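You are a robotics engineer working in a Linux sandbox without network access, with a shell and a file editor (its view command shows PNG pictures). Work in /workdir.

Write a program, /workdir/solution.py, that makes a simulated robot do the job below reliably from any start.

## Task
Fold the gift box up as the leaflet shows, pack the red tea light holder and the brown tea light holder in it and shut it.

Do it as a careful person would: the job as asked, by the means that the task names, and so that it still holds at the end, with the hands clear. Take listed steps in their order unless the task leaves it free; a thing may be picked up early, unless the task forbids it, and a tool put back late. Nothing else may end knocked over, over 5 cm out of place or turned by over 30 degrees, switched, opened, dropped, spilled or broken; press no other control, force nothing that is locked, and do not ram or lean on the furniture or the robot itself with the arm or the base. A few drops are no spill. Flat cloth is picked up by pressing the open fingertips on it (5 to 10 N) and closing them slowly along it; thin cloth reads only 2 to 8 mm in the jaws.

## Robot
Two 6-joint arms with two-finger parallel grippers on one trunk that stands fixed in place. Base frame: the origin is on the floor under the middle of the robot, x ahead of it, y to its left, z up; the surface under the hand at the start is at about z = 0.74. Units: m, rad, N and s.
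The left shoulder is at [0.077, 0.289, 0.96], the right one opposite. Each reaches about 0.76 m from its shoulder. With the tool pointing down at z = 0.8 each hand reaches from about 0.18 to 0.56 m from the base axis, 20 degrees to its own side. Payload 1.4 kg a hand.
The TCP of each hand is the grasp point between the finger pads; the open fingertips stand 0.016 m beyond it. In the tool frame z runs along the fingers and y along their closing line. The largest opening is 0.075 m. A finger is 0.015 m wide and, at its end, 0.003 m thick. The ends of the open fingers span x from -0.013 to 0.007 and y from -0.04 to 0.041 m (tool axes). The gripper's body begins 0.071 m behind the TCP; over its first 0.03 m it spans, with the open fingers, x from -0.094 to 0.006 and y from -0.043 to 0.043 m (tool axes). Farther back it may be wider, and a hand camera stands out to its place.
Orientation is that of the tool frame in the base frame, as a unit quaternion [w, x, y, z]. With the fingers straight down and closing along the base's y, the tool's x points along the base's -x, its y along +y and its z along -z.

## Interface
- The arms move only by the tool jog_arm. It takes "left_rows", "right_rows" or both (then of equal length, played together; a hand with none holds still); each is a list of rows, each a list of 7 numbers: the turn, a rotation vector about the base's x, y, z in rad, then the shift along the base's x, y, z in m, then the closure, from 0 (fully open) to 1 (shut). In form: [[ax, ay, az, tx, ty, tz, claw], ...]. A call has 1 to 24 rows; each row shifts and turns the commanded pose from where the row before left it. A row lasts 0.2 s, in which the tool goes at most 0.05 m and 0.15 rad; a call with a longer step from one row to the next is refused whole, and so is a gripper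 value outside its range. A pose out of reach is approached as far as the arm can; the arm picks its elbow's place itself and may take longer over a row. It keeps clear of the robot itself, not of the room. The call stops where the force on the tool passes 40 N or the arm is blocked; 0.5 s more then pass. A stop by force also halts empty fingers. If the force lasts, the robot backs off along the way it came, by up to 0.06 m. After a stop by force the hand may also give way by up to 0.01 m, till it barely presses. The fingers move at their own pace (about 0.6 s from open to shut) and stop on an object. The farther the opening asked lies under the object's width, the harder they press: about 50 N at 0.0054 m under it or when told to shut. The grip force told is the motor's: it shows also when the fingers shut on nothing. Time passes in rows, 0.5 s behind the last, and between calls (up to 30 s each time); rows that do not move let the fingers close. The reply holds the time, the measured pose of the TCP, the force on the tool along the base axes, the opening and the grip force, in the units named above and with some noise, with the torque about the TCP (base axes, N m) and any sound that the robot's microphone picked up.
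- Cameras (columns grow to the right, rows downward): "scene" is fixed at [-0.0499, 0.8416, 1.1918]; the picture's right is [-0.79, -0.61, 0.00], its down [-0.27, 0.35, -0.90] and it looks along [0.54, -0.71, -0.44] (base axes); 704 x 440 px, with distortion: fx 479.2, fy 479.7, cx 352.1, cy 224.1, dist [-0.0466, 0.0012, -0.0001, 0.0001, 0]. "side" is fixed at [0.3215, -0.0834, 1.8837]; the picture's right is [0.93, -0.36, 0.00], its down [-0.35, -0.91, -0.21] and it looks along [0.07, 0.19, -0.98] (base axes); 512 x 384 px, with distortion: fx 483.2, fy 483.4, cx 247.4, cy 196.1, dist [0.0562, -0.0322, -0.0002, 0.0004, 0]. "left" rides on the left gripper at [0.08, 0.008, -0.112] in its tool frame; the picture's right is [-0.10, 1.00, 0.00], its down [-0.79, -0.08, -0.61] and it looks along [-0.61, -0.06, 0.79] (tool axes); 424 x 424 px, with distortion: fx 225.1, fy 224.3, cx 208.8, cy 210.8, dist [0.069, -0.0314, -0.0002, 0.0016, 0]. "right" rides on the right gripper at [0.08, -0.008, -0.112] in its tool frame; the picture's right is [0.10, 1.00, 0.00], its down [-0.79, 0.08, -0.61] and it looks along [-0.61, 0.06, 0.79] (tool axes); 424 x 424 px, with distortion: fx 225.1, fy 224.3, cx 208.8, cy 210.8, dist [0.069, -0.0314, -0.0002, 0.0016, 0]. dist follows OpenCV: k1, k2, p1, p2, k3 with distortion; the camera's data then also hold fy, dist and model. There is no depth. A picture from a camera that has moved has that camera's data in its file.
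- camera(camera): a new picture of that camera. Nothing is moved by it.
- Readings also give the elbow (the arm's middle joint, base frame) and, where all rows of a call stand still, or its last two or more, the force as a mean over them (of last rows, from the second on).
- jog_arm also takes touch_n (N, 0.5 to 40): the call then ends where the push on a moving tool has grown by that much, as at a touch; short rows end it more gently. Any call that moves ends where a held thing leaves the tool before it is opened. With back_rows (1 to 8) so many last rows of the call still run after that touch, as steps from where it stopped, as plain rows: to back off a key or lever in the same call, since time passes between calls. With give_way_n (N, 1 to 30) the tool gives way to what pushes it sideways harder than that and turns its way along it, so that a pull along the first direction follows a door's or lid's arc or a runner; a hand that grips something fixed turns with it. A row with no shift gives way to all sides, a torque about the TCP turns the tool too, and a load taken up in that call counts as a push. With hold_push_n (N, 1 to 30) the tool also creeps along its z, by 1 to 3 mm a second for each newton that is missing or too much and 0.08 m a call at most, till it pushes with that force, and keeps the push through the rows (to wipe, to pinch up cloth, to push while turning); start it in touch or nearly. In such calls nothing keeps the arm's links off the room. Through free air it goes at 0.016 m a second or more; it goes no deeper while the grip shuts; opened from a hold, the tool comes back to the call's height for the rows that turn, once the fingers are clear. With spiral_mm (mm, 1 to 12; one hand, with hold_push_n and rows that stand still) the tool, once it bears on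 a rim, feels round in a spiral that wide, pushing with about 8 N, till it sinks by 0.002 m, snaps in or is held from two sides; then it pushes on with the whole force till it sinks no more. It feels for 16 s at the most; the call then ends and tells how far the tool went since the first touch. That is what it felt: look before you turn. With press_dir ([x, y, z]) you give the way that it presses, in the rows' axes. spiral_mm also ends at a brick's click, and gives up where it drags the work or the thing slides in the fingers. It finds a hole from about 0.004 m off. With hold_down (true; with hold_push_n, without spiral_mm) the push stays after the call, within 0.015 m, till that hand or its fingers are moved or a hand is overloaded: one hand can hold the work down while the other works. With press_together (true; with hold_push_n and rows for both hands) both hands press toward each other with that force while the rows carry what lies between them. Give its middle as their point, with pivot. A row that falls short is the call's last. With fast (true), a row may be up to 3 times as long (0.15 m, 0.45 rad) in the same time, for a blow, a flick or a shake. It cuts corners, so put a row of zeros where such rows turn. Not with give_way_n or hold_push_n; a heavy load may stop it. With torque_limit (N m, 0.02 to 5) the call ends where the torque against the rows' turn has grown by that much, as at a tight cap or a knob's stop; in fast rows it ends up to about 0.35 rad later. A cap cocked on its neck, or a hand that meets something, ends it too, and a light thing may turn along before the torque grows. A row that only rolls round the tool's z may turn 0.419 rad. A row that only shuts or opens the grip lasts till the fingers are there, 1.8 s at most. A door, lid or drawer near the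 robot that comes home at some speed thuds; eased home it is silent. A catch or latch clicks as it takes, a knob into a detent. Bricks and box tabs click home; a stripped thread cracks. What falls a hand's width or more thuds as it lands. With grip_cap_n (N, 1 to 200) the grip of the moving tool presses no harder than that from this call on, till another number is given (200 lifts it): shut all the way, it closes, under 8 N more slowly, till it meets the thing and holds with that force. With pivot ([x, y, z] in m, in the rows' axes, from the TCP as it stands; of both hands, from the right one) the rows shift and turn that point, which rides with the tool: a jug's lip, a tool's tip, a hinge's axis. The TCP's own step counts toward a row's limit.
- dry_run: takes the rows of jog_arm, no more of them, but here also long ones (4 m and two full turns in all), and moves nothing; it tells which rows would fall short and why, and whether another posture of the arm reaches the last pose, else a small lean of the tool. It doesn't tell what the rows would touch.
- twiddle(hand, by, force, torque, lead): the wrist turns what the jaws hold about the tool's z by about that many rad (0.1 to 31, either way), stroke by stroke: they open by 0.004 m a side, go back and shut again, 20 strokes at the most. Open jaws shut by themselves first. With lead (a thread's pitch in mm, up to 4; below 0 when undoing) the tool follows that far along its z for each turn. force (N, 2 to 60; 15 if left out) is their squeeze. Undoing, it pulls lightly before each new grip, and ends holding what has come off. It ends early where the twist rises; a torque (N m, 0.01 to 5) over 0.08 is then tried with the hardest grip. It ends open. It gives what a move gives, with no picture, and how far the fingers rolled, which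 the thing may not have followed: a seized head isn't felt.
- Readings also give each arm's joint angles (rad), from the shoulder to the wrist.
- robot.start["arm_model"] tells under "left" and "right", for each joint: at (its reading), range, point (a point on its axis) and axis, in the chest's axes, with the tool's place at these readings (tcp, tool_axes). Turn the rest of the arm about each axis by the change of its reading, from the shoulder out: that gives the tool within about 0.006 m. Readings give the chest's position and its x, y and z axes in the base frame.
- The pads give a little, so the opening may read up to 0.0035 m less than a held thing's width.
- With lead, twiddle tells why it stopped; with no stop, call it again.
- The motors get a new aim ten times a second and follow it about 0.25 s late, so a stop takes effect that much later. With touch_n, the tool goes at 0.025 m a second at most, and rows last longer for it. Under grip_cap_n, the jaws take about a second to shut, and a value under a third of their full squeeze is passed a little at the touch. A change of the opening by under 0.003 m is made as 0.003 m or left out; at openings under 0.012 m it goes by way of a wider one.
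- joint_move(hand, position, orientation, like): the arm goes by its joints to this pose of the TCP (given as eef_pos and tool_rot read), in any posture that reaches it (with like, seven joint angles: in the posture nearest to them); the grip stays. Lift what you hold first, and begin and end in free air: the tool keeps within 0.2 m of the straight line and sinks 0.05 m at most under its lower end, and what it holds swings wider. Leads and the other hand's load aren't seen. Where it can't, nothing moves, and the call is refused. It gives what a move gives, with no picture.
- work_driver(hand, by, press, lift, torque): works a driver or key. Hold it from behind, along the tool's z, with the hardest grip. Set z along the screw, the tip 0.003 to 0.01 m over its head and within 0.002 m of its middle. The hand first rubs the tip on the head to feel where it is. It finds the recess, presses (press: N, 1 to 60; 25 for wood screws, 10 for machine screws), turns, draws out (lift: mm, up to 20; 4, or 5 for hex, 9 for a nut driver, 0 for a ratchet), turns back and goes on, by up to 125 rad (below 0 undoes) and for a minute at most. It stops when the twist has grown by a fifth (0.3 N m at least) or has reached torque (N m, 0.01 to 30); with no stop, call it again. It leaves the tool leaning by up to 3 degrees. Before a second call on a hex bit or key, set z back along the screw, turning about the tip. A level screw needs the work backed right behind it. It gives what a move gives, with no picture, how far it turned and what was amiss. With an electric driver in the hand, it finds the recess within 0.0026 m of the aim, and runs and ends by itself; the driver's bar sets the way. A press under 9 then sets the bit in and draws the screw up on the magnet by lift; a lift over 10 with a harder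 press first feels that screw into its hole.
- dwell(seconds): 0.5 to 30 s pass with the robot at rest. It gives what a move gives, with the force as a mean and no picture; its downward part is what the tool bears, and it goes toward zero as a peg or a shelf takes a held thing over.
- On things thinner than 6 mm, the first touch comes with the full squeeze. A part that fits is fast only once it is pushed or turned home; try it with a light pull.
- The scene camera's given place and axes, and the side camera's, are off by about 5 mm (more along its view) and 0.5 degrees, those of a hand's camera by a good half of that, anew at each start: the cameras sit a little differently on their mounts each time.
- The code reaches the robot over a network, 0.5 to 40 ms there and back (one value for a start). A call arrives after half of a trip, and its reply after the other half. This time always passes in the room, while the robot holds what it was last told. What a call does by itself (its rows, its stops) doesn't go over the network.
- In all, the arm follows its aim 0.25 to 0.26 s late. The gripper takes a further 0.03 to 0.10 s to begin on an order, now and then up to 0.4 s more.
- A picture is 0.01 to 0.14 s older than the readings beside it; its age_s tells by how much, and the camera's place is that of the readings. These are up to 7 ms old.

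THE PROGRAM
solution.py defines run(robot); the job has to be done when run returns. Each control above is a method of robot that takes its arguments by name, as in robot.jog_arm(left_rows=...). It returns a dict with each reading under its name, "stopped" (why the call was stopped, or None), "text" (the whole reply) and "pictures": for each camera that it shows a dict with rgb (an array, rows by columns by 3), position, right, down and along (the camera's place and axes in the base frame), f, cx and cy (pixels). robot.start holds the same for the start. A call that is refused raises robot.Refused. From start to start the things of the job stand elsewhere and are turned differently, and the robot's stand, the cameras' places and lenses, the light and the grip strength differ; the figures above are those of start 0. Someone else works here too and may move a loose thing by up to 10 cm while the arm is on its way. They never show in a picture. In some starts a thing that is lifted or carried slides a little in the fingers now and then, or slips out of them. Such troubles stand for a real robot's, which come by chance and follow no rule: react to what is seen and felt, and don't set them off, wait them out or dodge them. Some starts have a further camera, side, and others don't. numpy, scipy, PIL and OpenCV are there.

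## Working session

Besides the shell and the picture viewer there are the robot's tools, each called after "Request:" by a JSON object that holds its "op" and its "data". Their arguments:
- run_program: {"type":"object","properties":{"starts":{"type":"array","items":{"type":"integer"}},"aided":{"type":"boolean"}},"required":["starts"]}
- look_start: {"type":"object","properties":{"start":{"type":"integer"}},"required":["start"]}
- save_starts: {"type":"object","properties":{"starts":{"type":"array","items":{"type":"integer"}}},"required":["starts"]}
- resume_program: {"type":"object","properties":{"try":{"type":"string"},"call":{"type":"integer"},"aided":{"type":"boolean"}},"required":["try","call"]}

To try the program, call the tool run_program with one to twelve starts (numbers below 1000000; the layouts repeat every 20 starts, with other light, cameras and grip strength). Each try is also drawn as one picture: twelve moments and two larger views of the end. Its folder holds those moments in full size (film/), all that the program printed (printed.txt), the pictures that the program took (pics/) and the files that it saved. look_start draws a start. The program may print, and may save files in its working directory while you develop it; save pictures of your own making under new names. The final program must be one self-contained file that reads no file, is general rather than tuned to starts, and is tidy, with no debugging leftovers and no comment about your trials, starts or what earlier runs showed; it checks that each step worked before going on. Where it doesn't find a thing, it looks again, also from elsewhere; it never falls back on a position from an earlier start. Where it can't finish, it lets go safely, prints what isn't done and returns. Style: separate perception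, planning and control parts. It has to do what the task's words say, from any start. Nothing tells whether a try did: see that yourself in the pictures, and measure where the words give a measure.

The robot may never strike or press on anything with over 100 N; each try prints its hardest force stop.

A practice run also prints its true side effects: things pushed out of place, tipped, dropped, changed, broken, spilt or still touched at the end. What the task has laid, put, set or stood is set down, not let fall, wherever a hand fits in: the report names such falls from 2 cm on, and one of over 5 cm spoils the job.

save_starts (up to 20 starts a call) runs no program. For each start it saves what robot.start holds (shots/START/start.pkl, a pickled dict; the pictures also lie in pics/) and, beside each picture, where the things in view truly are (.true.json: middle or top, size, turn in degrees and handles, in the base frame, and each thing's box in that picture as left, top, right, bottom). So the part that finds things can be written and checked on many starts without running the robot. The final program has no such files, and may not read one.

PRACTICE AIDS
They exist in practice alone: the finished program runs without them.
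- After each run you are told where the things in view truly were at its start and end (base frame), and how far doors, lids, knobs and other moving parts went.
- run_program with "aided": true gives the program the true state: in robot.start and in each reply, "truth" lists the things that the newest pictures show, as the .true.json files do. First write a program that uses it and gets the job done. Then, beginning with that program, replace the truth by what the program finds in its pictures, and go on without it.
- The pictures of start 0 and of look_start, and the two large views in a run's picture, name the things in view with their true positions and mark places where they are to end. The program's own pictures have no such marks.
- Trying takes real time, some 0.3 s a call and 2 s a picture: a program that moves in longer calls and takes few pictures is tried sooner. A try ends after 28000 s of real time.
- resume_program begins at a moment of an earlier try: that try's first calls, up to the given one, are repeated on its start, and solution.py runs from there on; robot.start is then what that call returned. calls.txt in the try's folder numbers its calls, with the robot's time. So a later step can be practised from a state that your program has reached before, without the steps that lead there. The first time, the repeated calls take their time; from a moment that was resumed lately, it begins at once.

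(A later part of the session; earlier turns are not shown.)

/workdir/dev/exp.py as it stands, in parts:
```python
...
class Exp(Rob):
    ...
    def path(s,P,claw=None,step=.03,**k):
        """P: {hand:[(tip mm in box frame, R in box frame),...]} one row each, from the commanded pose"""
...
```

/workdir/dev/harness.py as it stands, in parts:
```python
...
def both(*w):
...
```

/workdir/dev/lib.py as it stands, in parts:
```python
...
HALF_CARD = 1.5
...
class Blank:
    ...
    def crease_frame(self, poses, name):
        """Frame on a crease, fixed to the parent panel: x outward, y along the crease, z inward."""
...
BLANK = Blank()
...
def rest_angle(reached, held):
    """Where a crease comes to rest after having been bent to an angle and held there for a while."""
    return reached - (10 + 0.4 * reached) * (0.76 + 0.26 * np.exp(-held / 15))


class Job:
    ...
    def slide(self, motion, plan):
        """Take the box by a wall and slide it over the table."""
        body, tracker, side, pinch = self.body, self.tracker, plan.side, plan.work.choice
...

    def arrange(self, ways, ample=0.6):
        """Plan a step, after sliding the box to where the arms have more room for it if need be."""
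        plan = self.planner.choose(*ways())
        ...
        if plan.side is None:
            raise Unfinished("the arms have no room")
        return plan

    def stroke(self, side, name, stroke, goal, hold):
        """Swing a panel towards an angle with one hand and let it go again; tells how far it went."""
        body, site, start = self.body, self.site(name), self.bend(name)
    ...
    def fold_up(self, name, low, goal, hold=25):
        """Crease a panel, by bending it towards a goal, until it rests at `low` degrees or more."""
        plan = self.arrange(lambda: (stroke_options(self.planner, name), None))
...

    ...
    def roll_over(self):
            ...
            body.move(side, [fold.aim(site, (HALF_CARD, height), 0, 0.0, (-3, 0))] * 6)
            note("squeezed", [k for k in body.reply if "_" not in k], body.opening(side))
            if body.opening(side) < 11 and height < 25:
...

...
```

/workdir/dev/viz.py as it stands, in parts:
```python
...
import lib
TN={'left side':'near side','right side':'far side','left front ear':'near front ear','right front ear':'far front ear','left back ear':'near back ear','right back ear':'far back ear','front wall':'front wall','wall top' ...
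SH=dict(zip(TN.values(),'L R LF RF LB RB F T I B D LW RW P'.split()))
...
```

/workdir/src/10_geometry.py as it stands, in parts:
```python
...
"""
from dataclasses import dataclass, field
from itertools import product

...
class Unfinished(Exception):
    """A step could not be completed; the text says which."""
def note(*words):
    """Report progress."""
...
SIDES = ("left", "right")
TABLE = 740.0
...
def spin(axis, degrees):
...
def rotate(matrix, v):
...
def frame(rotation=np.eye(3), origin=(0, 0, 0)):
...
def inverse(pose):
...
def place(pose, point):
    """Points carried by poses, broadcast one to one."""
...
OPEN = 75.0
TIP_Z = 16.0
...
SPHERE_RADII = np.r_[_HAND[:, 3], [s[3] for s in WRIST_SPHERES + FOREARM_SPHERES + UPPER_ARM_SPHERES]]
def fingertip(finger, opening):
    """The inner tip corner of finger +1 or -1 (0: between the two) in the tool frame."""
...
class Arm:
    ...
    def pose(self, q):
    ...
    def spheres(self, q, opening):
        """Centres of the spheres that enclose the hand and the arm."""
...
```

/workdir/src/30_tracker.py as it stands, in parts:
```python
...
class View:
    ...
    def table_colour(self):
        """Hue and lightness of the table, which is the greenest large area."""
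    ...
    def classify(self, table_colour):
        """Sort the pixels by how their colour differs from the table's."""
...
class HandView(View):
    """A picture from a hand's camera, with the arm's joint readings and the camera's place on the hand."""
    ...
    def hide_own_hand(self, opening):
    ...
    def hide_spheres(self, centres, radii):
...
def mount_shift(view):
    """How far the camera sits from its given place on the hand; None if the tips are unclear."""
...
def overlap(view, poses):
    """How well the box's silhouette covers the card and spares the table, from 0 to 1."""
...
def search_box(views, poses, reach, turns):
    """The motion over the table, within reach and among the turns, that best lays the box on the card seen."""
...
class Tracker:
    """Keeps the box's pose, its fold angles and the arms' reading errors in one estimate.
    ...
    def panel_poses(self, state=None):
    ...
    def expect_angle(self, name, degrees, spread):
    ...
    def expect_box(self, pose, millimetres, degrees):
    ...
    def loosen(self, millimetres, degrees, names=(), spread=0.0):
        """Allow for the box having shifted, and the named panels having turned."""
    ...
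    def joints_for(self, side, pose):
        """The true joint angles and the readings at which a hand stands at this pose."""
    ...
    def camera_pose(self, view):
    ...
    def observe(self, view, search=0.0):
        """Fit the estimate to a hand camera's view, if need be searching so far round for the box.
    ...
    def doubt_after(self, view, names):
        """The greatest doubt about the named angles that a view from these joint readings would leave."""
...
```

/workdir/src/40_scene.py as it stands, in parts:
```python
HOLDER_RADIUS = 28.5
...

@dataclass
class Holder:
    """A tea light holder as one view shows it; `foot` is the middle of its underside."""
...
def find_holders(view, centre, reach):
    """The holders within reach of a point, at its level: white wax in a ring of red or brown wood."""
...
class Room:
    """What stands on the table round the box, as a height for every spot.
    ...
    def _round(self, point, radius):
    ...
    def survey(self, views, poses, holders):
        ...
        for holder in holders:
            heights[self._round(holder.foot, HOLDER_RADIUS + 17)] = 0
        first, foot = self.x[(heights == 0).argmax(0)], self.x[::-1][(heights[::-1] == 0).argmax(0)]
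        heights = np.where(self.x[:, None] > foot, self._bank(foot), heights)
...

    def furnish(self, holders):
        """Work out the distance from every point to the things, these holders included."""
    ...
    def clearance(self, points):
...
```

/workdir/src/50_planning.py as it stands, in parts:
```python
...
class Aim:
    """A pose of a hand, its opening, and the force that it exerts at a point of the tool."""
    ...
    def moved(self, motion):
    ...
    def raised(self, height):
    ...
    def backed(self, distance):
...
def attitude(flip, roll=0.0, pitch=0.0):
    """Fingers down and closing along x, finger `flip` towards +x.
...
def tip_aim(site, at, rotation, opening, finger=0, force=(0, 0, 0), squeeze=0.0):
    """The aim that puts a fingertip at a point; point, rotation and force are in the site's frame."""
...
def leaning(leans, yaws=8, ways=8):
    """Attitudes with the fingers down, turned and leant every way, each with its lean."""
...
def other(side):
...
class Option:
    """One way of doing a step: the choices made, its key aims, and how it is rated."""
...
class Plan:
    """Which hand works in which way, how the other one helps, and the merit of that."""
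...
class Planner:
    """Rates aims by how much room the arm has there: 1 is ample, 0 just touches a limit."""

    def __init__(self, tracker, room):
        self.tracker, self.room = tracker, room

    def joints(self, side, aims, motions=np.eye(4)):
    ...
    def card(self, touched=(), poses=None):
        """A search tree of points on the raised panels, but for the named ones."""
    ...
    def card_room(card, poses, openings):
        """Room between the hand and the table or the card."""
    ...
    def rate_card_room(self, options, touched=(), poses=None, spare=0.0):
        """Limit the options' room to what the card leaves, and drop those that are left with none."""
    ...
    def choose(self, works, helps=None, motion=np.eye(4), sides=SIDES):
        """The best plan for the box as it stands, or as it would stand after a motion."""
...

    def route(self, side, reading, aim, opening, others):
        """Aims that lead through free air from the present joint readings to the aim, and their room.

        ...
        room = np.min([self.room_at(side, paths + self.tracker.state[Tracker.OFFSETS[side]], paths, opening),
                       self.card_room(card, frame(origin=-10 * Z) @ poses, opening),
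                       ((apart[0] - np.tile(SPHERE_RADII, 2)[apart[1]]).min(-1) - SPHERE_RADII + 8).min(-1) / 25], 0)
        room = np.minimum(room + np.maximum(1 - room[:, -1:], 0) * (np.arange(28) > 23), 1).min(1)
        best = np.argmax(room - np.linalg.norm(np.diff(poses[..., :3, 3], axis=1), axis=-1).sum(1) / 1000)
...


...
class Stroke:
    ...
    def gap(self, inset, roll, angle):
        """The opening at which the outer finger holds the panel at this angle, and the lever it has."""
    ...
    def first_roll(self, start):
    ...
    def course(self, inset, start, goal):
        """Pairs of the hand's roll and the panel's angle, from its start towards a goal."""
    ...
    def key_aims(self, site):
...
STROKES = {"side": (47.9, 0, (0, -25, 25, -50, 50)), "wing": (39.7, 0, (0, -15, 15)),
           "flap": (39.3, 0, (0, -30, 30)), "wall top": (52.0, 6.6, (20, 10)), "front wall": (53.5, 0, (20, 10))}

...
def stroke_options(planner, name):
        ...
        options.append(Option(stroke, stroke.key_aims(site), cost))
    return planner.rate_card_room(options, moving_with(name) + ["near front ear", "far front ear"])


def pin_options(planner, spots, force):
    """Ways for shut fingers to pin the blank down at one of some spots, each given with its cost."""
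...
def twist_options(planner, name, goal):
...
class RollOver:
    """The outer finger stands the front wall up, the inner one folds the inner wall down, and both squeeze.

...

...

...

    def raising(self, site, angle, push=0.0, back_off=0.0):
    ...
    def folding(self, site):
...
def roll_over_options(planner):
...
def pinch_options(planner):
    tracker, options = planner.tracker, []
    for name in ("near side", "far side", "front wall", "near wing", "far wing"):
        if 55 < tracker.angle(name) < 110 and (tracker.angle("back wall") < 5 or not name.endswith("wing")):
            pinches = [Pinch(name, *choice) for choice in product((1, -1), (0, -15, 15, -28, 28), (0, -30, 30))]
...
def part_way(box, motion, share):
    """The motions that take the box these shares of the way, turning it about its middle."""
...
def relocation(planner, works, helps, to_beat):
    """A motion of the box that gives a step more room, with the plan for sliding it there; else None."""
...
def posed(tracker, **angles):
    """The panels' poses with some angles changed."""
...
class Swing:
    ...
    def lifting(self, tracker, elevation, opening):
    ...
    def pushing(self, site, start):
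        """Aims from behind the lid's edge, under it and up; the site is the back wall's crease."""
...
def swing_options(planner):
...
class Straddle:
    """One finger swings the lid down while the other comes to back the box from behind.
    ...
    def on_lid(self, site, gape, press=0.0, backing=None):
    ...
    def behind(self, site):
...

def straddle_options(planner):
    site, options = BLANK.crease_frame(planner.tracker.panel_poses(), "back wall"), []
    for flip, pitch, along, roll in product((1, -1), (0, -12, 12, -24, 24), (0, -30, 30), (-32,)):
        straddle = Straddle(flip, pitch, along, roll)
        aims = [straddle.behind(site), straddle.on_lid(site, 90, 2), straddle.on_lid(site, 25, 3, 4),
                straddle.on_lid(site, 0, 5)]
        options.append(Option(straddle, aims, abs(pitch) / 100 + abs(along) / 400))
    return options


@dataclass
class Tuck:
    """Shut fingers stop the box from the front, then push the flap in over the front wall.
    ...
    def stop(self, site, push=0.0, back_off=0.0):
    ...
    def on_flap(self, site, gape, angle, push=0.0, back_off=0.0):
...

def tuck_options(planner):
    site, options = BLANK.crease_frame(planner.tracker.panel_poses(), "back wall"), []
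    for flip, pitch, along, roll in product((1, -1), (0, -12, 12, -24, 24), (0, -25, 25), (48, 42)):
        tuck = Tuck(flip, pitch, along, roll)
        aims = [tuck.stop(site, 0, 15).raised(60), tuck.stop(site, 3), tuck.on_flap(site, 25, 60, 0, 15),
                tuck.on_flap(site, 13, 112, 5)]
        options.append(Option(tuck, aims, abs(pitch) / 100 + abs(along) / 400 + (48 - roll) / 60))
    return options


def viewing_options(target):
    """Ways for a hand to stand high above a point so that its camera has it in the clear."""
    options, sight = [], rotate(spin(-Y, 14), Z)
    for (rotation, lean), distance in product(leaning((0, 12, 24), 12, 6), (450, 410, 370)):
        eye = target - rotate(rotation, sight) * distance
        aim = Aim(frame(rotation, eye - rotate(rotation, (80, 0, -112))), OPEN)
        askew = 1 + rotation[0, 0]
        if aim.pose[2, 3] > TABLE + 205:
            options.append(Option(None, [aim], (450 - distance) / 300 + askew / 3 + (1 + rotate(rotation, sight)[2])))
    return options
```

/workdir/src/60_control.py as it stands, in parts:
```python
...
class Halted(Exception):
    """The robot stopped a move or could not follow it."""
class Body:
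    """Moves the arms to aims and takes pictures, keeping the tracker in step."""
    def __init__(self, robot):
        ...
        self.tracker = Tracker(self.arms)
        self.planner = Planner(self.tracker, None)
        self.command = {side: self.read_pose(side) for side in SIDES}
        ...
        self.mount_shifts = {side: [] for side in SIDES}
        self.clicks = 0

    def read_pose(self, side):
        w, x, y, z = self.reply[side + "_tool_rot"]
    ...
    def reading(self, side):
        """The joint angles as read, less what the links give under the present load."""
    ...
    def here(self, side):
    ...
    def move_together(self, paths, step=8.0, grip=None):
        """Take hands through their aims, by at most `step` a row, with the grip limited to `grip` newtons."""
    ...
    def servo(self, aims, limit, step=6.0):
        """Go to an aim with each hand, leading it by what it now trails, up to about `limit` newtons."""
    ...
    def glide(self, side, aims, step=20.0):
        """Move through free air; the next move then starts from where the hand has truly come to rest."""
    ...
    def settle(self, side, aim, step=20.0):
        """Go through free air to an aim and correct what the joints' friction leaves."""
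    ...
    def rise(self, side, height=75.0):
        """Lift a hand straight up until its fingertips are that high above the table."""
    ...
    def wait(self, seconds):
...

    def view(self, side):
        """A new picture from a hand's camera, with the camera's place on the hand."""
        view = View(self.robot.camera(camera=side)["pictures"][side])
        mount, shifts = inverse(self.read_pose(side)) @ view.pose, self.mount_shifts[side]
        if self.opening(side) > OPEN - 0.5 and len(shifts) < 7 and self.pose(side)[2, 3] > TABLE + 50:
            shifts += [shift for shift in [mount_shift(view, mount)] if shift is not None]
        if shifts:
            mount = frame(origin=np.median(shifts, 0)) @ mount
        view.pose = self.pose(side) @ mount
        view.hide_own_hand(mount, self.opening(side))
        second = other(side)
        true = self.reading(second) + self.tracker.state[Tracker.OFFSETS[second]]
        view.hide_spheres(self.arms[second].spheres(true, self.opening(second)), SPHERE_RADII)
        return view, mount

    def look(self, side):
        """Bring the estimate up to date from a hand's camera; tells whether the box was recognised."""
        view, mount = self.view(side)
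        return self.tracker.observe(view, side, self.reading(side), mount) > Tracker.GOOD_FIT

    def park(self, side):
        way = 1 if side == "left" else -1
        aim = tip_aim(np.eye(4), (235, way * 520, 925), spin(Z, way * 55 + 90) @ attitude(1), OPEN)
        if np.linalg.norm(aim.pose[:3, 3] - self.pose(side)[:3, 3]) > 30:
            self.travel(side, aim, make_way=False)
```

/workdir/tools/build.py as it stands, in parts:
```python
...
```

View /workdir/view/a.png

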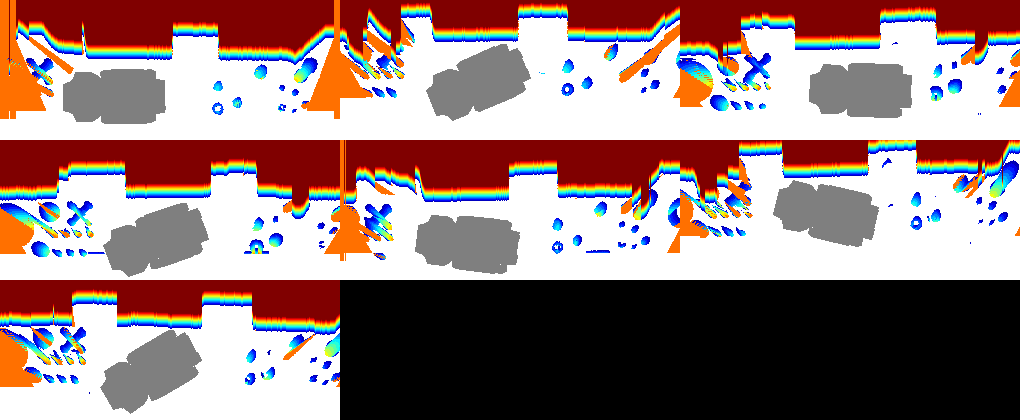

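```bash
cd /workdir && python3 - <<'E'
s=open('src/40_scene.py').read()
s=s.replace("            heights[self._round(holder.foot, HOLDER_RADIUS + 17)] = 0\n","            heights[self._round(holder.foot, HOLDER_RADIUS + np.where(heights > 30, 17, 32))] = 0\n")
open('src/40_scene.py','w').write(s)

s=open('src/50_planning.py').read()
s=s.replace('''    def __init__(self, tracker, room):
        self.tracker, self.room = tracker, room
''','''    def __init__(self, tracker):
        self.tracker, self.room = tracker, Room()
''')
s=s.replace('''                       self.card_room(card, frame(origin=-10 * Z) @ poses, opening),
''','''                       self.card_room(card, frame(origin=-10 * Z) @ poses, opening),
                       (poses[..., 2, 3] - ends[:, 2, 3].min() + 18) / 12,
''')
a=s.index("def straddle_options");b=s.index("@dataclass\nclass Tuck")
s=s[:a]+'''def straddle_options(planner):
    site, options = BLANK.crease_frame(planner.tracker.panel_poses(), "back wall"), []
    for flip, pitch, along, roll in product((1, -1), (0, -12, 12, -24, 24), (0, -30, 30), (-32,)):
        straddle = Straddle(flip, pitch, along, roll)
        aims = [straddle.behind(site), straddle.on_lid(site, 90, 2), straddle.on_lid(site, 25, 3, 4),
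                straddle.on_lid(site, 0, 5)]
        options.append(Option(straddle, aims, abs(pitch) / 100 + abs(along) / 400))
    return options


'''+s[b:]
a=s.index("def tuck_options")
s=s[:a]+'''def tuck_options(planner):
    site, options = BLANK.crease_frame(planner.tracker.panel_poses(), "back wall"), []
    for flip, pitch, along, roll in product((1, -1), (0, -12, 12, -24, 24), (0, -25, 25), (40,)):
        tuck = Tuck(flip, pitch, along, roll)
        aims = [tuck.stop(site, 0, 15).raised(60), tuck.stop(site, 3), tuck.on_flap(site, 25, 60, 0, 22),
                tuck.on_flap(site, 18, 112, 5)]
        options.append(Option(tuck, aims, abs(pitch) / 100 + abs(along) / 400))
    return options


@dataclass
class Grasp:
    """The jaws lie across a holder whose underside is at `foot`, the fingertips level with that."""

    foot: np.ndarray
    yaw: float
    pitch: float

    PADS = np.array([-2.0, 0.0, 8.0])
    PITCHES = (0, -14, 14, -27, 27, -38, 38)
    HOVER = 80.0
    LOOSE = 67.0

    def aim(self, opening, press=0.0):
        rotation = spin(Z, self.yaw) @ attitude(1, 0, self.pitch)
        origin = self.foot + 10 * Z - rotate(rotation, self.PADS)
        return Aim(frame(rotation, origin), opening, -press * Z, self.PADS)


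def grasp_options(planner, spots, pitch, opening, yaws=24):
    """Ways for the hand to stand at one of some spots, each given with its cost, holding a holder there."""
    options = []
    for (foot, cost), yaw in product(spots, np.arange(yaws) * 360 / yaws):
        grasp = Grasp(foot, yaw, pitch)
        aim = grasp.aim(opening, 3)
        options.append(Option(grasp, [aim.raised(grasp.HOVER), aim], cost + abs(pitch) / 150))
    return planner.rate_card_room(options, spare=0.2)


def carry_plan(planner, foot, spots):
    """The best way for one hand to take a holder to one of some spots; the setting down is the plan's help."""
    best = Plan()
    for pitch in Grasp.PITCHES:
        if best.merit >= 1 - abs(pitch) / 150:
            break
        picks, sets = grasp_options(planner, [(foot, 0)], pitch, OPEN), None
        for side in SIDES:
            pick = planner.choose(picks, sides=[side])
            if pick.merit > best.merit:
                sets = grasp_options(planner, spots, pitch, Grasp.LOOSE) if sets is None else sets
                put = planner.choose(sets, sides=[side])
                if min(pick.merit, put.merit) > best.merit:
                    best = Plan(min(pick.merit, put.merit), side, pick.work, put.work)
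    return best


def box_spots(tracker, packed):
    """Places for a holder on the box's floor, clear of the walls and of those already packed."""
    spots = [(place(tracker.box, (way * x, y, HALF_CARD)), abs(x - 38) / 100 + abs(y - 5) / 200)
             for way, x, y in product((-1, 1), (38, 44, 30), (5, 22, -10))]
    return [spot for spot in spots if all(np.linalg.norm(spot[0] - holder.foot) > 68 for holder in packed)]


def table_spots(planner):
    """Free places for a holder on the table, each with its distance from the box."""
    feet = np.array(list(product(np.arange(planner.room.front + 45, 480, 35), range(-420, 200, 35), [TABLE])))
    edges = place(planner.tracker.panel_poses()[BLANK.edge_panel], BLANK.edge_point)
    hull = cv2.convexHull(np.float32(edges[:, :2]))
    apart = -np.array([cv2.pointPolygonTest(hull, tuple(foot[:2]), True) for foot in feet])
    free = (apart > 55) & (planner.room.clearance(feet) > 55)
    return list(zip(feet[free], apart[free]))


def viewing_options(target, distances=(450, 410, 370), leans=(0, 12, 24)):
    """Ways for a hand to stand above a point so that its camera has it in the clear."""
    options, sight = [], rotate(spin(-Y, 14), Z)
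    for (rotation, _), distance in product(leaning(leans, 12, 6), distances):
        eye = target - rotate(rotation, sight) * distance
        aim = Aim(frame(rotation, eye - rotate(rotation, (80, 0, -112))), OPEN)
        cost = abs(distances[0] - distance) / 300 + (1 + rotation[0, 0]) / 3 + 1 + rotate(rotation, sight)[2]
        options.append(Option(None, [aim], cost))
    return options


def inspection_plan(planner, names, lenses, tried):
    """The view that tells most about the named panels, from a place well away from those tried."""
    tracker, poses, best = planner.tracker, planner.tracker.panel_poses(), Plan()
    chosen = np.isin(BLANK.edge_panel, [BLANK.index[name] for name in names])
    target = place(poses[BLANK.edge_panel], BLANK.edge_point)[chosen].mean(0)
    options = [option for option in viewing_options(target, (240, 300), (0, 20, 35))
               if option.aims[0].pose[2, 3] > TABLE + 95
               and all(abs(option.aims[0].pose - pose)[:3, :3].max() > 0.5 for pose in tried)]
    options = planner.rate_card_room(options, spare=2)
    for side in SIDES:
        merits = planner.merits(side, options) + [option.cost * 0.8 for option in options]
        for k in np.argsort(-merits)[:120:4]:
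            if merits[k] > 0.3:
                view = lenses[side]
                view.reading = tracker.joints_for(side, options[k].aims[0].pose)[1]
                merit = merits[k] - tracker.doubt_after(view, names)
                best = max(best, Plan(merit, side, options[k]), key=lambda plan: plan.merit)
    return best
'''
open('src/50_planning.py','w').write(s)

s=open('src/60_control.py').read()
s=s.replace("Planner(self.tracker, None)","Planner(self.tracker)")
s=s.replace('''        self.clicks = 0

''','''        self.table_colours = {side: [] for side in SIDES}
        self.lenses = {}
        self.clicks = 0

''')
a=s.index("    def view(self, side):")
s=s[:a]+'''    def view(self, side):
        """A new picture from a hand's camera."""
        picture, second = self.robot.camera(camera=side)["pictures"][side], other(side)
        view = HandView(picture, side, self.reading(side), self.read_pose(side))
        shifts, colours = self.mount_shifts[side], self.table_colours[side]
        if self.opening(side) > OPEN - 0.5 and len(shifts) < 7 and self.pose(side)[2, 3] > TABLE + 50:
            shifts += [shift for shift in [mount_shift(view)] if shift is not None]
        if shifts:
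            view.mount = frame(origin=np.median(shifts, 0)) @ view.mount
        view.pose = self.tracker.camera_pose(view)
        view.hide_own_hand(self.opening(side))
        if side not in self.lenses:
            self.lenses[side] = deepcopy(view)
        true = self.reading(second) + self.tracker.state[Tracker.OFFSETS[second]]
        view.hide_spheres(self.arms[second].spheres(true, self.opening(second)), SPHERE_RADII)
        if len(colours) < 5:
            colours.append(view.table_colour())
        view.classify(np.median(colours, 0))
        return view

    def view_of(self, target, sides=SIDES, **where):
        """A picture of a point of the table from above."""
        options = self.planner.rate_card_room(viewing_options(np.array(target, float), **where), spare=2)
        plan = self.planner.choose(options, sides=sides)
        if plan.side is None:
            raise Halted("no place to look from")
        self.travel(plan.side, plan.work.aims[0])
        return self.view(plan.side)

    def park(self, side):
        way = 1 if side == "left" else -1
        aim = tip_aim(np.eye(4), (235, way * 520, 925), spin(Z, way * 55 + 90) @ attitude(1), OPEN)
        if np.linalg.norm(aim.pose[:3, 3] - self.pose(side)[:3, 3]) > 30:
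            self.travel(side, aim, make_way=False)

    def let_go(self, side):
        """Ease a hand off whatever it touches, open it a little and lift it clear."""
        for _ in range(3):
            try:
                self.command[side] = self.read_pose(side)
                loose = Aim(self.pose(side), min(max(self.opening(side) + 12, self.wanted_opening[side]), OPEN))
                self.glide(side, [loose] * 4 + [loose.backed(12)], 8)
                self.rise(side)
                return self.glide(side, [Aim(self.pose(side), OPEN)] * 3)
            except Halted:
                pass
'''
open('src/60_control.py','w').write(s)
s=open('src/10_geometry.py').read()
s=s.replace("from dataclasses import dataclass, field\n","from copy import deepcopy\nfrom dataclasses import dataclass, field, replace\n")
open('src/10_geometry.py','w').write(s)
E
cat > src/70_job.py <<'E'


# ======================================================================================
# The job
# ======================================================================================

def rest_angle(reached, held):
    """Where a crease comes to rest after having been bent to an angle and held there for a while."""
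    return reached - (10 + 0.4 * reached) * (0.76 + 0.26 * np.exp(-held / 15))


class Job:
    """The steps of the job, each repeated until the cameras bear it out."""

    def __init__(self, robot):
        self.body = Body(robot)
        self.tracker, self.planner, self.room = self.body.tracker, self.body.planner, self.body.planner.room
        self.holders = {}
        self.goals = {}

    # ---- keeping track ---------------------------------------------------------------

    def survey(self):
        """Find the blank, the holders and all else on the table, and learn the arms' reading errors."""
        body, tracker, views = self.body, self.tracker, []
        for side, way in (("right", -1), ("left", 1)):
            for x, y in ((250, 60), (480, 60), (480, 340), (250, 420), (380, 540)):
                with suppress(Halted):
                    views.append(body.view_of((x, way * y, TABLE), [side]))
        tracker.expect_box(frame(origin=(340, 100, 0)), 30, 6)
        tracker.expect_box(search_box(views, tracker.panel_poses(), 300, np.arange(-180, 180, 6)) @ tracker.box, 30, 6)
        showing = sorted((view for view in views if view.card.sum() > 4000), key=lambda view: -view.card.sum())
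        if sum(tracker.observe(view, search=70) for view in showing) < 2:
            raise Unfinished("the blank was not found")
        for view in views:
            view.pose = tracker.camera_pose(view)
        seen = [holder for view in views for holder in find_holders(view, np.array([400, -50, TABLE]), 400)]
        for holder in sorted(seen, key=lambda holder: holder.clarity):
            self.holders[holder.colour] = holder
        self.room.survey(views, tracker.panel_poses(), list(self.holders.values()))
        note("survey", self.room.front, *[holder.foot for holder in self.holders.values()])

    def look(self, side):
        """Bring the estimate up to date from a hand's camera; halts if the box is not where it was."""
        tracker, before = self.tracker, self.tracker.box
        view = self.body.view(side)
        if not tracker.observe(view) and overlap(view, tracker.panel_poses()) < 0.8:
            raise Halted("the box was not recognised")
        if np.linalg.norm(tracker.box[:3, 3] - before[:3, 3]) > 20:
            raise Halted("the box has moved")

    def find_box(self):
        """Search for the box from above, from one place after another."""
        tracker = self.tracker
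        for shift in ((0, 0, 0), (60, -60, 0), (-60, 60, 0), (60, 90, 0), (-60, -90, 0)):
            tracker.loosen(40, 12, [name for name in BLANK.names[1:] if tracker.angle(name) > 5], 3)
            with suppress(Halted):
                view = self.body.view_of(tracker.box[:3, 3] + shift, distances=(380, 430, 330))
                if tracker.observe(view, search=130) and overlap(view, tracker.panel_poses()) > 0.75:
                    return
        raise Unfinished("the box was lost from sight")

    def measure(self, *names):
        """The angles of some panels, after as many further looks as they need."""
        tried = []
        while max(map(self.tracker.doubt, names)) > 2 and len(tried) < 2:
            plan = inspection_plan(self.planner, names, self.body.lenses, tried)
            if plan.side is None:
                break
            tried.append(plan.work.aims[0].pose)
            self.body.travel(plan.side, plan.work.aims[0])
            self.look(plan.side)
        return [self.tracker.angle(name) for name in names]

    def persist(self, what, done, attempt, tries):
        """Repeat an attempt until it is done, starting afresh after any hitch."""
        for left in range(tries, -1, -1):
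            try:
                if done():
                    return
                if left:
                    attempt()
            except Halted as hitch:
                note("HITCH", hitch)
                for side in SIDES:
                    self.body.let_go(side)
                self.find_box()
        raise Unfinished(what)

    # ---- making room -----------------------------------------------------------------

    def site(self, name):
        return BLANK.crease_frame(self.tracker.panel_poses(), name)

    def slide(self, motion, plan):
        """Take the box by a wall and slide it over the table."""
        body, tracker, side, pinch = self.body, self.tracker, plan.side, plan.work.choice
        goal = motion @ tracker.box
        note("slide", side, pinch, goal[:2, 3], np.degrees(np.arctan2(goal[1, 0], goal[0, 0])), plan.merit)
        body.park(other(side))
        body.travel(side, plan.work.aims[0])
        self.look(side)
        body.settle(side, pinch.aim(tracker, 34).raised(35))
        body.settle(side, pinch.aim(tracker, 34), 8)
        held, motion = pinch.aim(tracker, 0), goal @ inverse(tracker.box)
        free = pinch.aim(tracker, 34).moved(motion)
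        body.move(side, [held] * 6, grip=30)
        aims = [held.raised(2).moved(part) for part in part_way(tracker.box, motion, np.linspace(0, 1, 9))]
        tracker.expect_box(goal, 6, 4)
        body.move(side, aims, 14)
        body.glide(side, [free, free, free, free.raised(60)], 12)
        body.move(side, [Aim(free.raised(70).pose, OPEN)] * 2)
        self.look(side)

    def arrange(self, ways, ample=0.5):
        """Plan a step, after sliding the box to where the arms have more room for it if need be."""
        plan = self.planner.choose(*ways())
        for _ in range(2):
            move = plan.merit < ample and relocation(self.planner, *ways(), max(plan.merit + 0.15, -1))
            if not move:
                break
            self.slide(*move)
            plan = self.planner.choose(*ways())
        if plan.side is None:
            raise Unfinished("the arms have no room")
        note("plan", plan.side, plan.merit, plan.work.choice, plan.help and (plan.help.choice or place(inverse(self.tracker.box) @ plan.help.aims[1].pose, Z * TIP_Z)))
        return plan

    def take_up(self, plan):
        """Pin the blank down with the helping hand and bring the working one into place."""
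        body, side, before = self.body, other(plan.side), self.tracker.box
        body.travel(side, plan.help.aims[0])
        self.look(side)
        aim = plan.help.aims[1].moved(self.tracker.box @ inverse(before))
        body.settle(side, aim.raised(10))
        body.move(side, [replace(aim, force=-3 * Z)], 5)
        body.move(side, [aim], 9)
        body.travel(plan.side, plan.work.aims[0], make_way=False)
        self.look(plan.side)

    def unpin(self, side):
        self.body.glide(side, [self.body.here(side).raised(25)], 12)

    # ---- folding with one hand -------------------------------------------------------

    @staticmethod
    def creases(name):
        return ("wall top", "inner wall") if name == "wall top" else (name,)

    def bend(self, name):
        return sum(self.tracker.angle(crease) for crease in self.creases(name))

    def stroke(self, side, name, stroke, goal, hold):
        """Swing a panel towards an angle with one hand and let it go again; tells how far it went."""
        body, site, start = self.body, self.site(name), self.bend(name)
        inset, roll, angle, held = stroke.inset(start), stroke.first_roll(start), start, 0
        steep, press = start > stroke.STEEP, stroke.PRESS
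        touch = stroke.aim(site, inset, roll, OPEN, 3)
        body.settle(side, touch.raised(10))
        try:
            body.move(side, [touch], 5)
            body.move(side, [stroke.aim(site, inset, roll, OPEN, press)], 9)
            body.move(side, [stroke.aim(site, inset, roll, stroke.gap(inset, roll, start)[0], press, 2,
                                        0 if steep else 6)], grip=16 if steep else 13)
            inset = -place(inverse(site) @ body.pose(side), fingertip(-stroke.flip, body.opening(side)))[0]
            note("grip", inset, body.opening(side))
            aims = []
            for roll, angle in stroke.course(inset, start, goal):
                aims.append(stroke.aim(site, inset, roll, stroke.gap(inset, roll, angle)[0], press, 3,
                                       1 if steep else 6))
            body.move(side, aims, 12)
            note("top", angle, aims[-1].opening)
            held = hold if angle > goal - 1 else 0
            body.wait(held)
            body.move(side, [stroke.aim(site, inset, roll * 0.7, min(body.opening(side) + 25, OPEN), 12),
                             stroke.aim(site, inset, 0, OPEN, 8)], 12)
        except Halted:
            angle = min(angle, goal - 10)
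        count = len(self.creases(name))
        for crease in self.creases(name):
            self.tracker.expect_angle(crease, max(rest_angle(angle / count, held), start / count), 10 / count)
        self.tracker.loosen(3, 1)
        body.glide(side, [stroke.aim(site, inset, 0, OPEN).raised(45)], 15)
        self.look(side)
        return angle

    def fold_up(self, name, low, goal, hold=25):
        """Crease a panel, by bending it towards a goal, until it rests at `low` degrees or more."""
        body, plan = self.body, Plan()

        def attempt():
            nonlocal goal, plan
            if plan.side is None or not self.planner.still_fits(plan, name):
                plan = self.arrange(lambda: (stroke_options(self.planner, name), None))
            hover = plan.work.choice.key_aims(self.site(name))[0]
            if np.linalg.norm(body.pose(plan.side)[:3, 3] - hover.pose[:3, 3]) > 50:
                body.park(other(plan.side))
                body.travel(plan.side, hover)
                self.look(plan.side)
            final = self.bend(name) > 48
            reached = self.stroke(plan.side, name, plan.work.choice, goal if final else min(goal, 125), hold * final)
            if reached > goal - 1:
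                goal += np.clip((low + 3 - self.bend(name)) / 0.7, 0, 12)

        def done():
            return self.bend(name) >= low and sum(self.measure(*self.creases(name))) >= low

        self.persist(f"the {name} is not folded", done, attempt, 16)

    # ---- folding with both hands -----------------------------------------------------

    def twist(self, side, twist, hold):
        body, tracker = self.body, self.tracker
        poses, start = tracker.panel_poses(), tracker.angle(twist.name)
        rest = rest_angle(twist.limit, hold)
        body.settle(side, twist.aim(poses, start, 30).raised(25))
        body.settle(side, twist.aim(poses, start, 30), 8)
        body.move(side, [twist.aim(poses, start, 0)] * 7, grip=15)
        note("grip")
        tracker.expect_angle(twist.name, (start + rest) / 2, 25)
        body.move(side, [twist.aim(poses, angle, 0) for angle in np.linspace(start, twist.limit, 16)], 12)
        note("turned", twist.limit)
        body.wait(hold)
        body.move(side, [twist.aim(poses, angle, 0) for angle in np.linspace(twist.limit, rest, 6)[1:]], 12)
        tracker.expect_angle(twist.name, rest, 8)
        tracker.loosen(1, 0.5, [BLANK.panels[twist.name].parent], 2)
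        free = twist.aim(poses, rest, 22)
        body.glide(side, [free, free, free, free.raised(50)], 12)
        self.look(side)

    def fold_ear(self, name, low=78, high=90):
        tracker, hold = self.tracker, 15
        goal = brentq(lambda a: rest_angle(a, hold) - (low + high) / 2, 0, 200)
        spots = [(x, y, abs(y) / 1200) for x in (-50, 0, 50) for y in (-165, -105, -45, 45, 105, 180)]

        def attempt():
            nonlocal goal
            plan = self.arrange(lambda: (twist_options(self.planner, name, goal), pin_options(self.planner, spots, 9)))
            twist = plan.work.choice
            self.take_up(plan)
            self.twist(plan.side, twist, hold * (twist.limit == goal))
            self.unpin(other(plan.side))
            if twist.limit == goal:
                goal += np.clip(((low + high) / 2 - tracker.angle(name)) / 0.7, 0, 12)

        self.persist(f"the {name} is not folded in", lambda: self.measure(name)[0] >= low, attempt, 6)

    def roll_over(self):
        """Stand the front wall up and fold the inner wall over the ears until its tabs click home."""
        body, tracker = self.body, self.tracker
        spots = [(x, y, y / 400) for x in (-35, 0, 35) for y in (20, 40, 58)]
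        plan = self.arrange(lambda: (roll_over_options(self.planner), pin_options(self.planner, spots, 20)))
        side, fold = plan.side, plan.work.choice
        self.take_up(plan)
        site, start = self.site("front wall"), tracker.angle("front wall")
        first = fold.raising(site, start, back_off=10)
        body.settle(side, first.raised(40))
        body.settle(side, first, 8)
        note("start")
        tracker.expect_angle("front wall", 45, 15)
        tracker.loosen(3, 1, ["wall top", "inner wall"], 8)
        body.move(side, [fold.raising(site, angle, 8 * min((angle - start) / 35, 1))
                         for angle in np.linspace(start, 90, 8)])
        note("raised")
        for aim in fold.folding(site):
            body.move(side, [aim], grip=40)
            note("fold")
        clicks = body.clicks
        for opening in (26, 22, 20):
            body.move(side, [fold.aim(site, (HALF_CARD, 14), 0, opening, (-3, -8))] * 3, grip=60)
            note("down")
            height = place(inverse(site) @ body.pose(side), Z * TIP_Z)[2]
            body.move(side, [fold.aim(site, (HALF_CARD, height), 0, 0.0, (-3, 0))] * 6)
            note("squeezed")
            if body.opening(side) < 11 and height < 25:
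                break
        free = fold.aim(site, (11, 20), 0, 30)
        body.glide(side, [free, free, free.raised(60)], 12)
        self.unpin(other(side))
        note("clicks", body.clicks - clicks)
        if body.clicks > clicks:
            for name, angle in (("front wall", 89), ("wall top", 83), ("inner wall", 97)):
                tracker.expect_angle(name, angle, 1.5)
        tracker.loosen(0, 0, ["near front ear", "far front ear", "near side", "far side"], 4)
        self.look(side)

    def front_locked(self):
        return self.bend("wall top") > 165 and self.tracker.angle("front wall") > 80

    def elevation(self):
        return self.tracker.angle("back wall") + self.tracker.angle("lid")

    def lift_lid(self, side, swing):
        body, tracker, start, rest = self.body, self.tracker, self.elevation(), 14
        body.settle(side, swing.lifting(tracker, start, 26).backed(32))
        body.settle(side, swing.lifting(tracker, start, 26), 8)
        body.move(side, [swing.lifting(tracker, start, 0)] * 6, grip=30)
        up, down = ([swing.lifting(tracker, a, 0) for a in np.linspace(*ends)]
                    for ends in ((start, swing.LIFT, 8), (swing.LIFT, rest, 5)))
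        free = swing.lifting(tracker, rest, 45)
        tracker.expect_angle("back wall", rest, 5)
        tracker.expect_angle("lid", 0, 3)
        body.move(side, up, 12)
        body.wait(4)
        note("lifted")
        body.move(side, down, 12)
        body.glide(side, [free, free, free, Aim(free.backed(50).pose, OPEN)], 12)
        self.look(side)

    def push_lid_up(self, side, swing):
        body, tracker = self.body, self.tracker
        aims = swing.pushing(self.site("back wall"), self.elevation())
        body.glide(side, [aims[0].raised(75)])
        body.settle(side, aims[0], 12)
        tracker.expect_angle("back wall", 44, 10)
        tracker.expect_angle("lid", 8, 4)
        body.move(side, aims[1:], 10)
        note("pushed")
        body.wait(12)
        back = rotate(tracker.box[:3, :3], Y)
        body.glide(side, [aims[-1].moved(frame(origin=back * 175 - Z * 15)),
                          aims[-1].moved(frame(origin=back * 200 + Z * 50))], 14)
        self.look(side)

    def raise_back(self):
        tracker, planner = self.tracker, self.planner
        spots = [(x, y, abs(y + 25) / 300) for x in (-35, 0, 35) for y in (-40, -25, -10)]
        plan = self.arrange(lambda: (swing_options(planner), planner.rate_card_room(
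            pin_options(planner, spots, 20), poses=posed(tracker, back_wall=90, lid=20))))
        self.take_up(plan)
        if self.elevation() < 9:
            self.lift_lid(plan.side, plan.work.choice)
        if self.elevation() >= 9:
            self.push_lid_up(plan.side, plan.work.choice)
        self.unpin(other(plan.side))

    # ---- packing ---------------------------------------------------------------------

    def in_box(self, holder):
        x, y, _ = place(inverse(self.tracker.box), holder.foot)
        return abs(x) < 60 and abs(y) < 55

    def spot_holder(self, colour, view, reach):
        """Bring a holder's place up to date from a view; tells whether it is seen there."""
        near = self.holders[colour].foot if colour in self.holders else np.array([400, -100, TABLE])
        seen = [holder for holder in find_holders(view, near, reach) if holder.colour == colour]
        if seen:
            self.holders[colour] = min(seen, key=lambda holder: np.linalg.norm(holder.foot - near))
        return bool(seen)

    def find_holder(self, colour):
        """Look for a holder where it last was, then all over the table."""
        last = [self.holders[colour].foot] if colour in self.holders else []
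        for target in last + [self.tracker.box[:3, 3]] + list(product((270, 500), (-150, -350, 100, 350), [TABLE])):
            with suppress(Halted):
                if self.spot_holder(colour, self.body.view_of(target, distances=(330, 380, 430)), 400):
                    return
        raise Unfinished(f"the {colour} tea light holder was not found")

    def others(self, colour):
        return [holder for holder in self.holders.values() if holder.colour != colour]

    def carry_holder(self, colour, plan):
        """Pick a holder up and set it down as planned."""
        body, side, pick, put = self.body, plan.side, plan.work.choice, plan.help.choice
        note("carry", side, plan.merit, pick, put)
        body.park(other(side))
        box = self.tracker.box
        if self.in_box(Holder(colour, put.foot, 0)):
            body.travel(side, put.aim(OPEN).raised(put.HOVER))
            self.look(side)
            put.foot = place(self.tracker.box @ inverse(box), put.foot)
        body.travel(side, pick.aim(OPEN).raised(pick.HOVER))
        for height in (pick.HOVER, 35):
            body.settle(side, pick.aim(OPEN).raised(height))
            if not self.spot_holder(colour, body.view(side), 60):
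                return
            note("holder", self.holders[colour].foot - pick.foot)
            if np.linalg.norm(self.holders[colour].foot - pick.foot) > 30:
                return
            pick.foot = self.holders[colour].foot
        body.settle(side, pick.aim(OPEN).raised(25))
        body.move(side, [pick.aim(OPEN, 3)], 6)
        note("down")
        body.move(side, [pick.aim(40, 1)] * 6, grip=30)
        note("gripped")
        if not 2 * HOLDER_RADIUS - 6 < body.opening(side) < 2 * HOLDER_RADIUS + 3:
            return body.let_go(side)
        body.glide(side, [pick.aim(40).raised(pick.HOVER)], 15)
        body.travel(side, put.aim(40).raised(put.HOVER), make_way=False)
        body.settle(side, put.aim(40).raised(60))
        body.settle(side, put.aim(40).raised(12), 12)
        body.move(side, [put.aim(40, 4)], 5)
        note("set")
        self.holders[colour].foot = put.foot
        loose = put.aim(put.LOOSE)
        body.glide(side, [replace(loose, force=-2 * Z)] * 3 + [loose.raised(put.HOVER)], 12)

    def pack(self, colour):
        planner = self.planner

        def attempt():
            foot, others = self.holders[colour].foot, self.others(colour)
            self.room.furnish(others)
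            inside = box_spots(self.tracker, others)
            plan = carry_plan(planner, foot, inside)
            if plan.merit < 0.3:
                onward = [(spot, 1 - carry_plan(planner, spot, inside[::3]).merit)
                          for spot, _ in sorted(table_spots(planner), key=lambda spot: spot[1])[:24:3]]
                relay = carry_plan(planner, foot, [spot for spot in onward if spot[1] < 1])
                plan = relay if relay.merit > plan.merit + 0.1 else plan
            if plan.side is None:
                raise Unfinished(f"the {colour} tea light holder is out of reach")
            self.carry_holder(colour, plan)

        def done():
            self.find_holder(colour)
            self.room.furnish(list(self.holders.values()))
            return self.in_box(self.holders[colour])

        self.persist(f"the {colour} tea light holder is not in the box", done, attempt, 7)

    # ---- shutting --------------------------------------------------------------------

    def lower_lid(self, plan):
        """Swing the lid down until its flap stands just above the front wall."""
        body, rear, front, straddle, tuck = self.body, plan.side, other(plan.side), plan.work.choice, plan.help.choice
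        body.travel(front, plan.help.aims[0])
        self.look(front)
        site = self.site("back wall")
        body.settle(front, tuck.stop(site, 0, 10), 10)
        body.move(front, [tuck.stop(site)])
        body.travel(rear, straddle.behind(site), make_way=False)
        self.look(rear)
        site = self.site("back wall")
        self.tracker.expect_angle("back wall", 60, 10)
        self.tracker.expect_angle("lid", 50, 15)
        for gape in (110, 90, 75, 60, 45, 35, 25):
            body.move_together({front: [tuck.stop(site, 2)], rear: [straddle.on_lid(site, gape, 3)]}, 10)
            both("gape", gape)
        body.wait(8)
        backing = straddle.on_lid(site, 13, 2, 0.0)
        body.move(rear, [replace(backing, opening=backing.opening - 6)] * 3)
        both("backed")
        body.glide(front, [body.here(front).backed(25), tuck.on_flap(site, 25, 60, 0, 22)], 12)
        self.tracker.expect_angle("back wall", 86, 2)
        self.tracker.expect_angle("lid", 72, 5)
        self.tracker.loosen(4, 1.5, ["flap"], 2)
        self.look(front)

    def tuck_flap(self, plan):
        """Push the flap in over the front wall and press the lid down after it."""
        body, rear, front, tuck = self.body, plan.side, other(plan.side), plan.help.choice
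        site, gape = self.site("back wall"), 180 - self.elevation()
        hold = replace(body.here(rear), point=plan.work.aims[-1].point)
        body.settle(front, tuck.on_flap(site, gape, 60, 0, 6), 8)
        for angle in (70, 85, 100, 114, 114):
            body.servo({rear: hold, front: tuck.on_flap(site, gape - 2, angle)}, 6)
            both("push", gape, angle)
        for share in (0.35, 0.7, 1, 1, 1):
            low = hold.raised(-share * (gape - 5))
            body.servo({rear: low, front: tuck.on_flap(site, gape - 2 - share * (gape - 18), 114 - 5 * share)}, 11)
            both("down", share)
        body.glide(front, [body.here(front).backed(45)], 8)
        for depth in (6, 10):
            body.servo({rear: low.raised(-depth)}, 8)
            both("press", depth)
        body.wait(10)
        free = Aim(body.pose(rear), OPEN)
        body.glide(rear, [free, free, free.raised(70)])

    def shut(self):
        tracker, planner = self.tracker, self.planner
        plan = self.arrange(lambda: (straddle_options(planner), tuck_options(planner)))
        self.lower_lid(plan)
        self.tuck_flap(plan)
        for name, angle, spread in (("back wall", 87, 2), ("lid", 90, 3), ("flap", 89, 2)):
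            tracker.expect_angle(name, angle, spread)
        tracker.loosen(3, 1)
        self.look(plan.side)

    def steps(self):
        """The whole job, step by step, each with what it achieves."""
        tracker, planner = self.tracker, self.planner
        yield self.survey
        for name in sorted(("near side", "far side"), key=lambda n: -planner.choose(stroke_options(planner, n)).merit):
            yield lambda: self.fold_up(name, 81, 146)
        for name in ("near front ear", "far front ear", "near back ear", "far back ear"):
            yield lambda: self.fold_ear(name)
        yield lambda: self.fold_up("wall top", 75, 160)
        yield lambda: self.fold_up("front wall", 28, 88)
        yield lambda: self.persist("the front wall is not locked", self.front_locked, self.roll_over, 4)
        for name in ("far wing", "near wing"):
            yield lambda: self.fold_up(name, 91, 157)
        yield lambda: self.fold_up("flap", 58, 114, 5)
        yield lambda: self.persist("the back wall is not up", lambda: self.elevation() > 38, self.raise_back, 4)
        for colour in ("red", "brown"):
            yield lambda: self.pack(colour)
        yield lambda: self.persist("the lid is not shut", lambda: self.elevation() > 172, self.shut, 4)
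E
sed -i 's/^from copy import deepcopy/from contextlib import suppress\nfrom copy import deepcopy/' src/10_geometry.py
python3 - <<'E'
s=open('/workdir/src/50_planning.py').read()
s=s.replace('''    def route(self, side''','''    def still_fits(self, plan, name):
        """Whether a stroke that was planned earlier still has room."""
        option = Option(plan.work.choice, plan.work.choice.key_aims(BLANK.crease_frame(self.tracker.panel_poses(), name)))
        return self.merits(plan.side, [option])[0] > 0

    def route(self, side''')
open('/workdir/src/50_planning.py','w').write(s)
E
python3 tools/build.py && python3 -c "
import sys; sys.path.insert(0,'/workdir/dev'); import lib"
```

```text
(no output)
```

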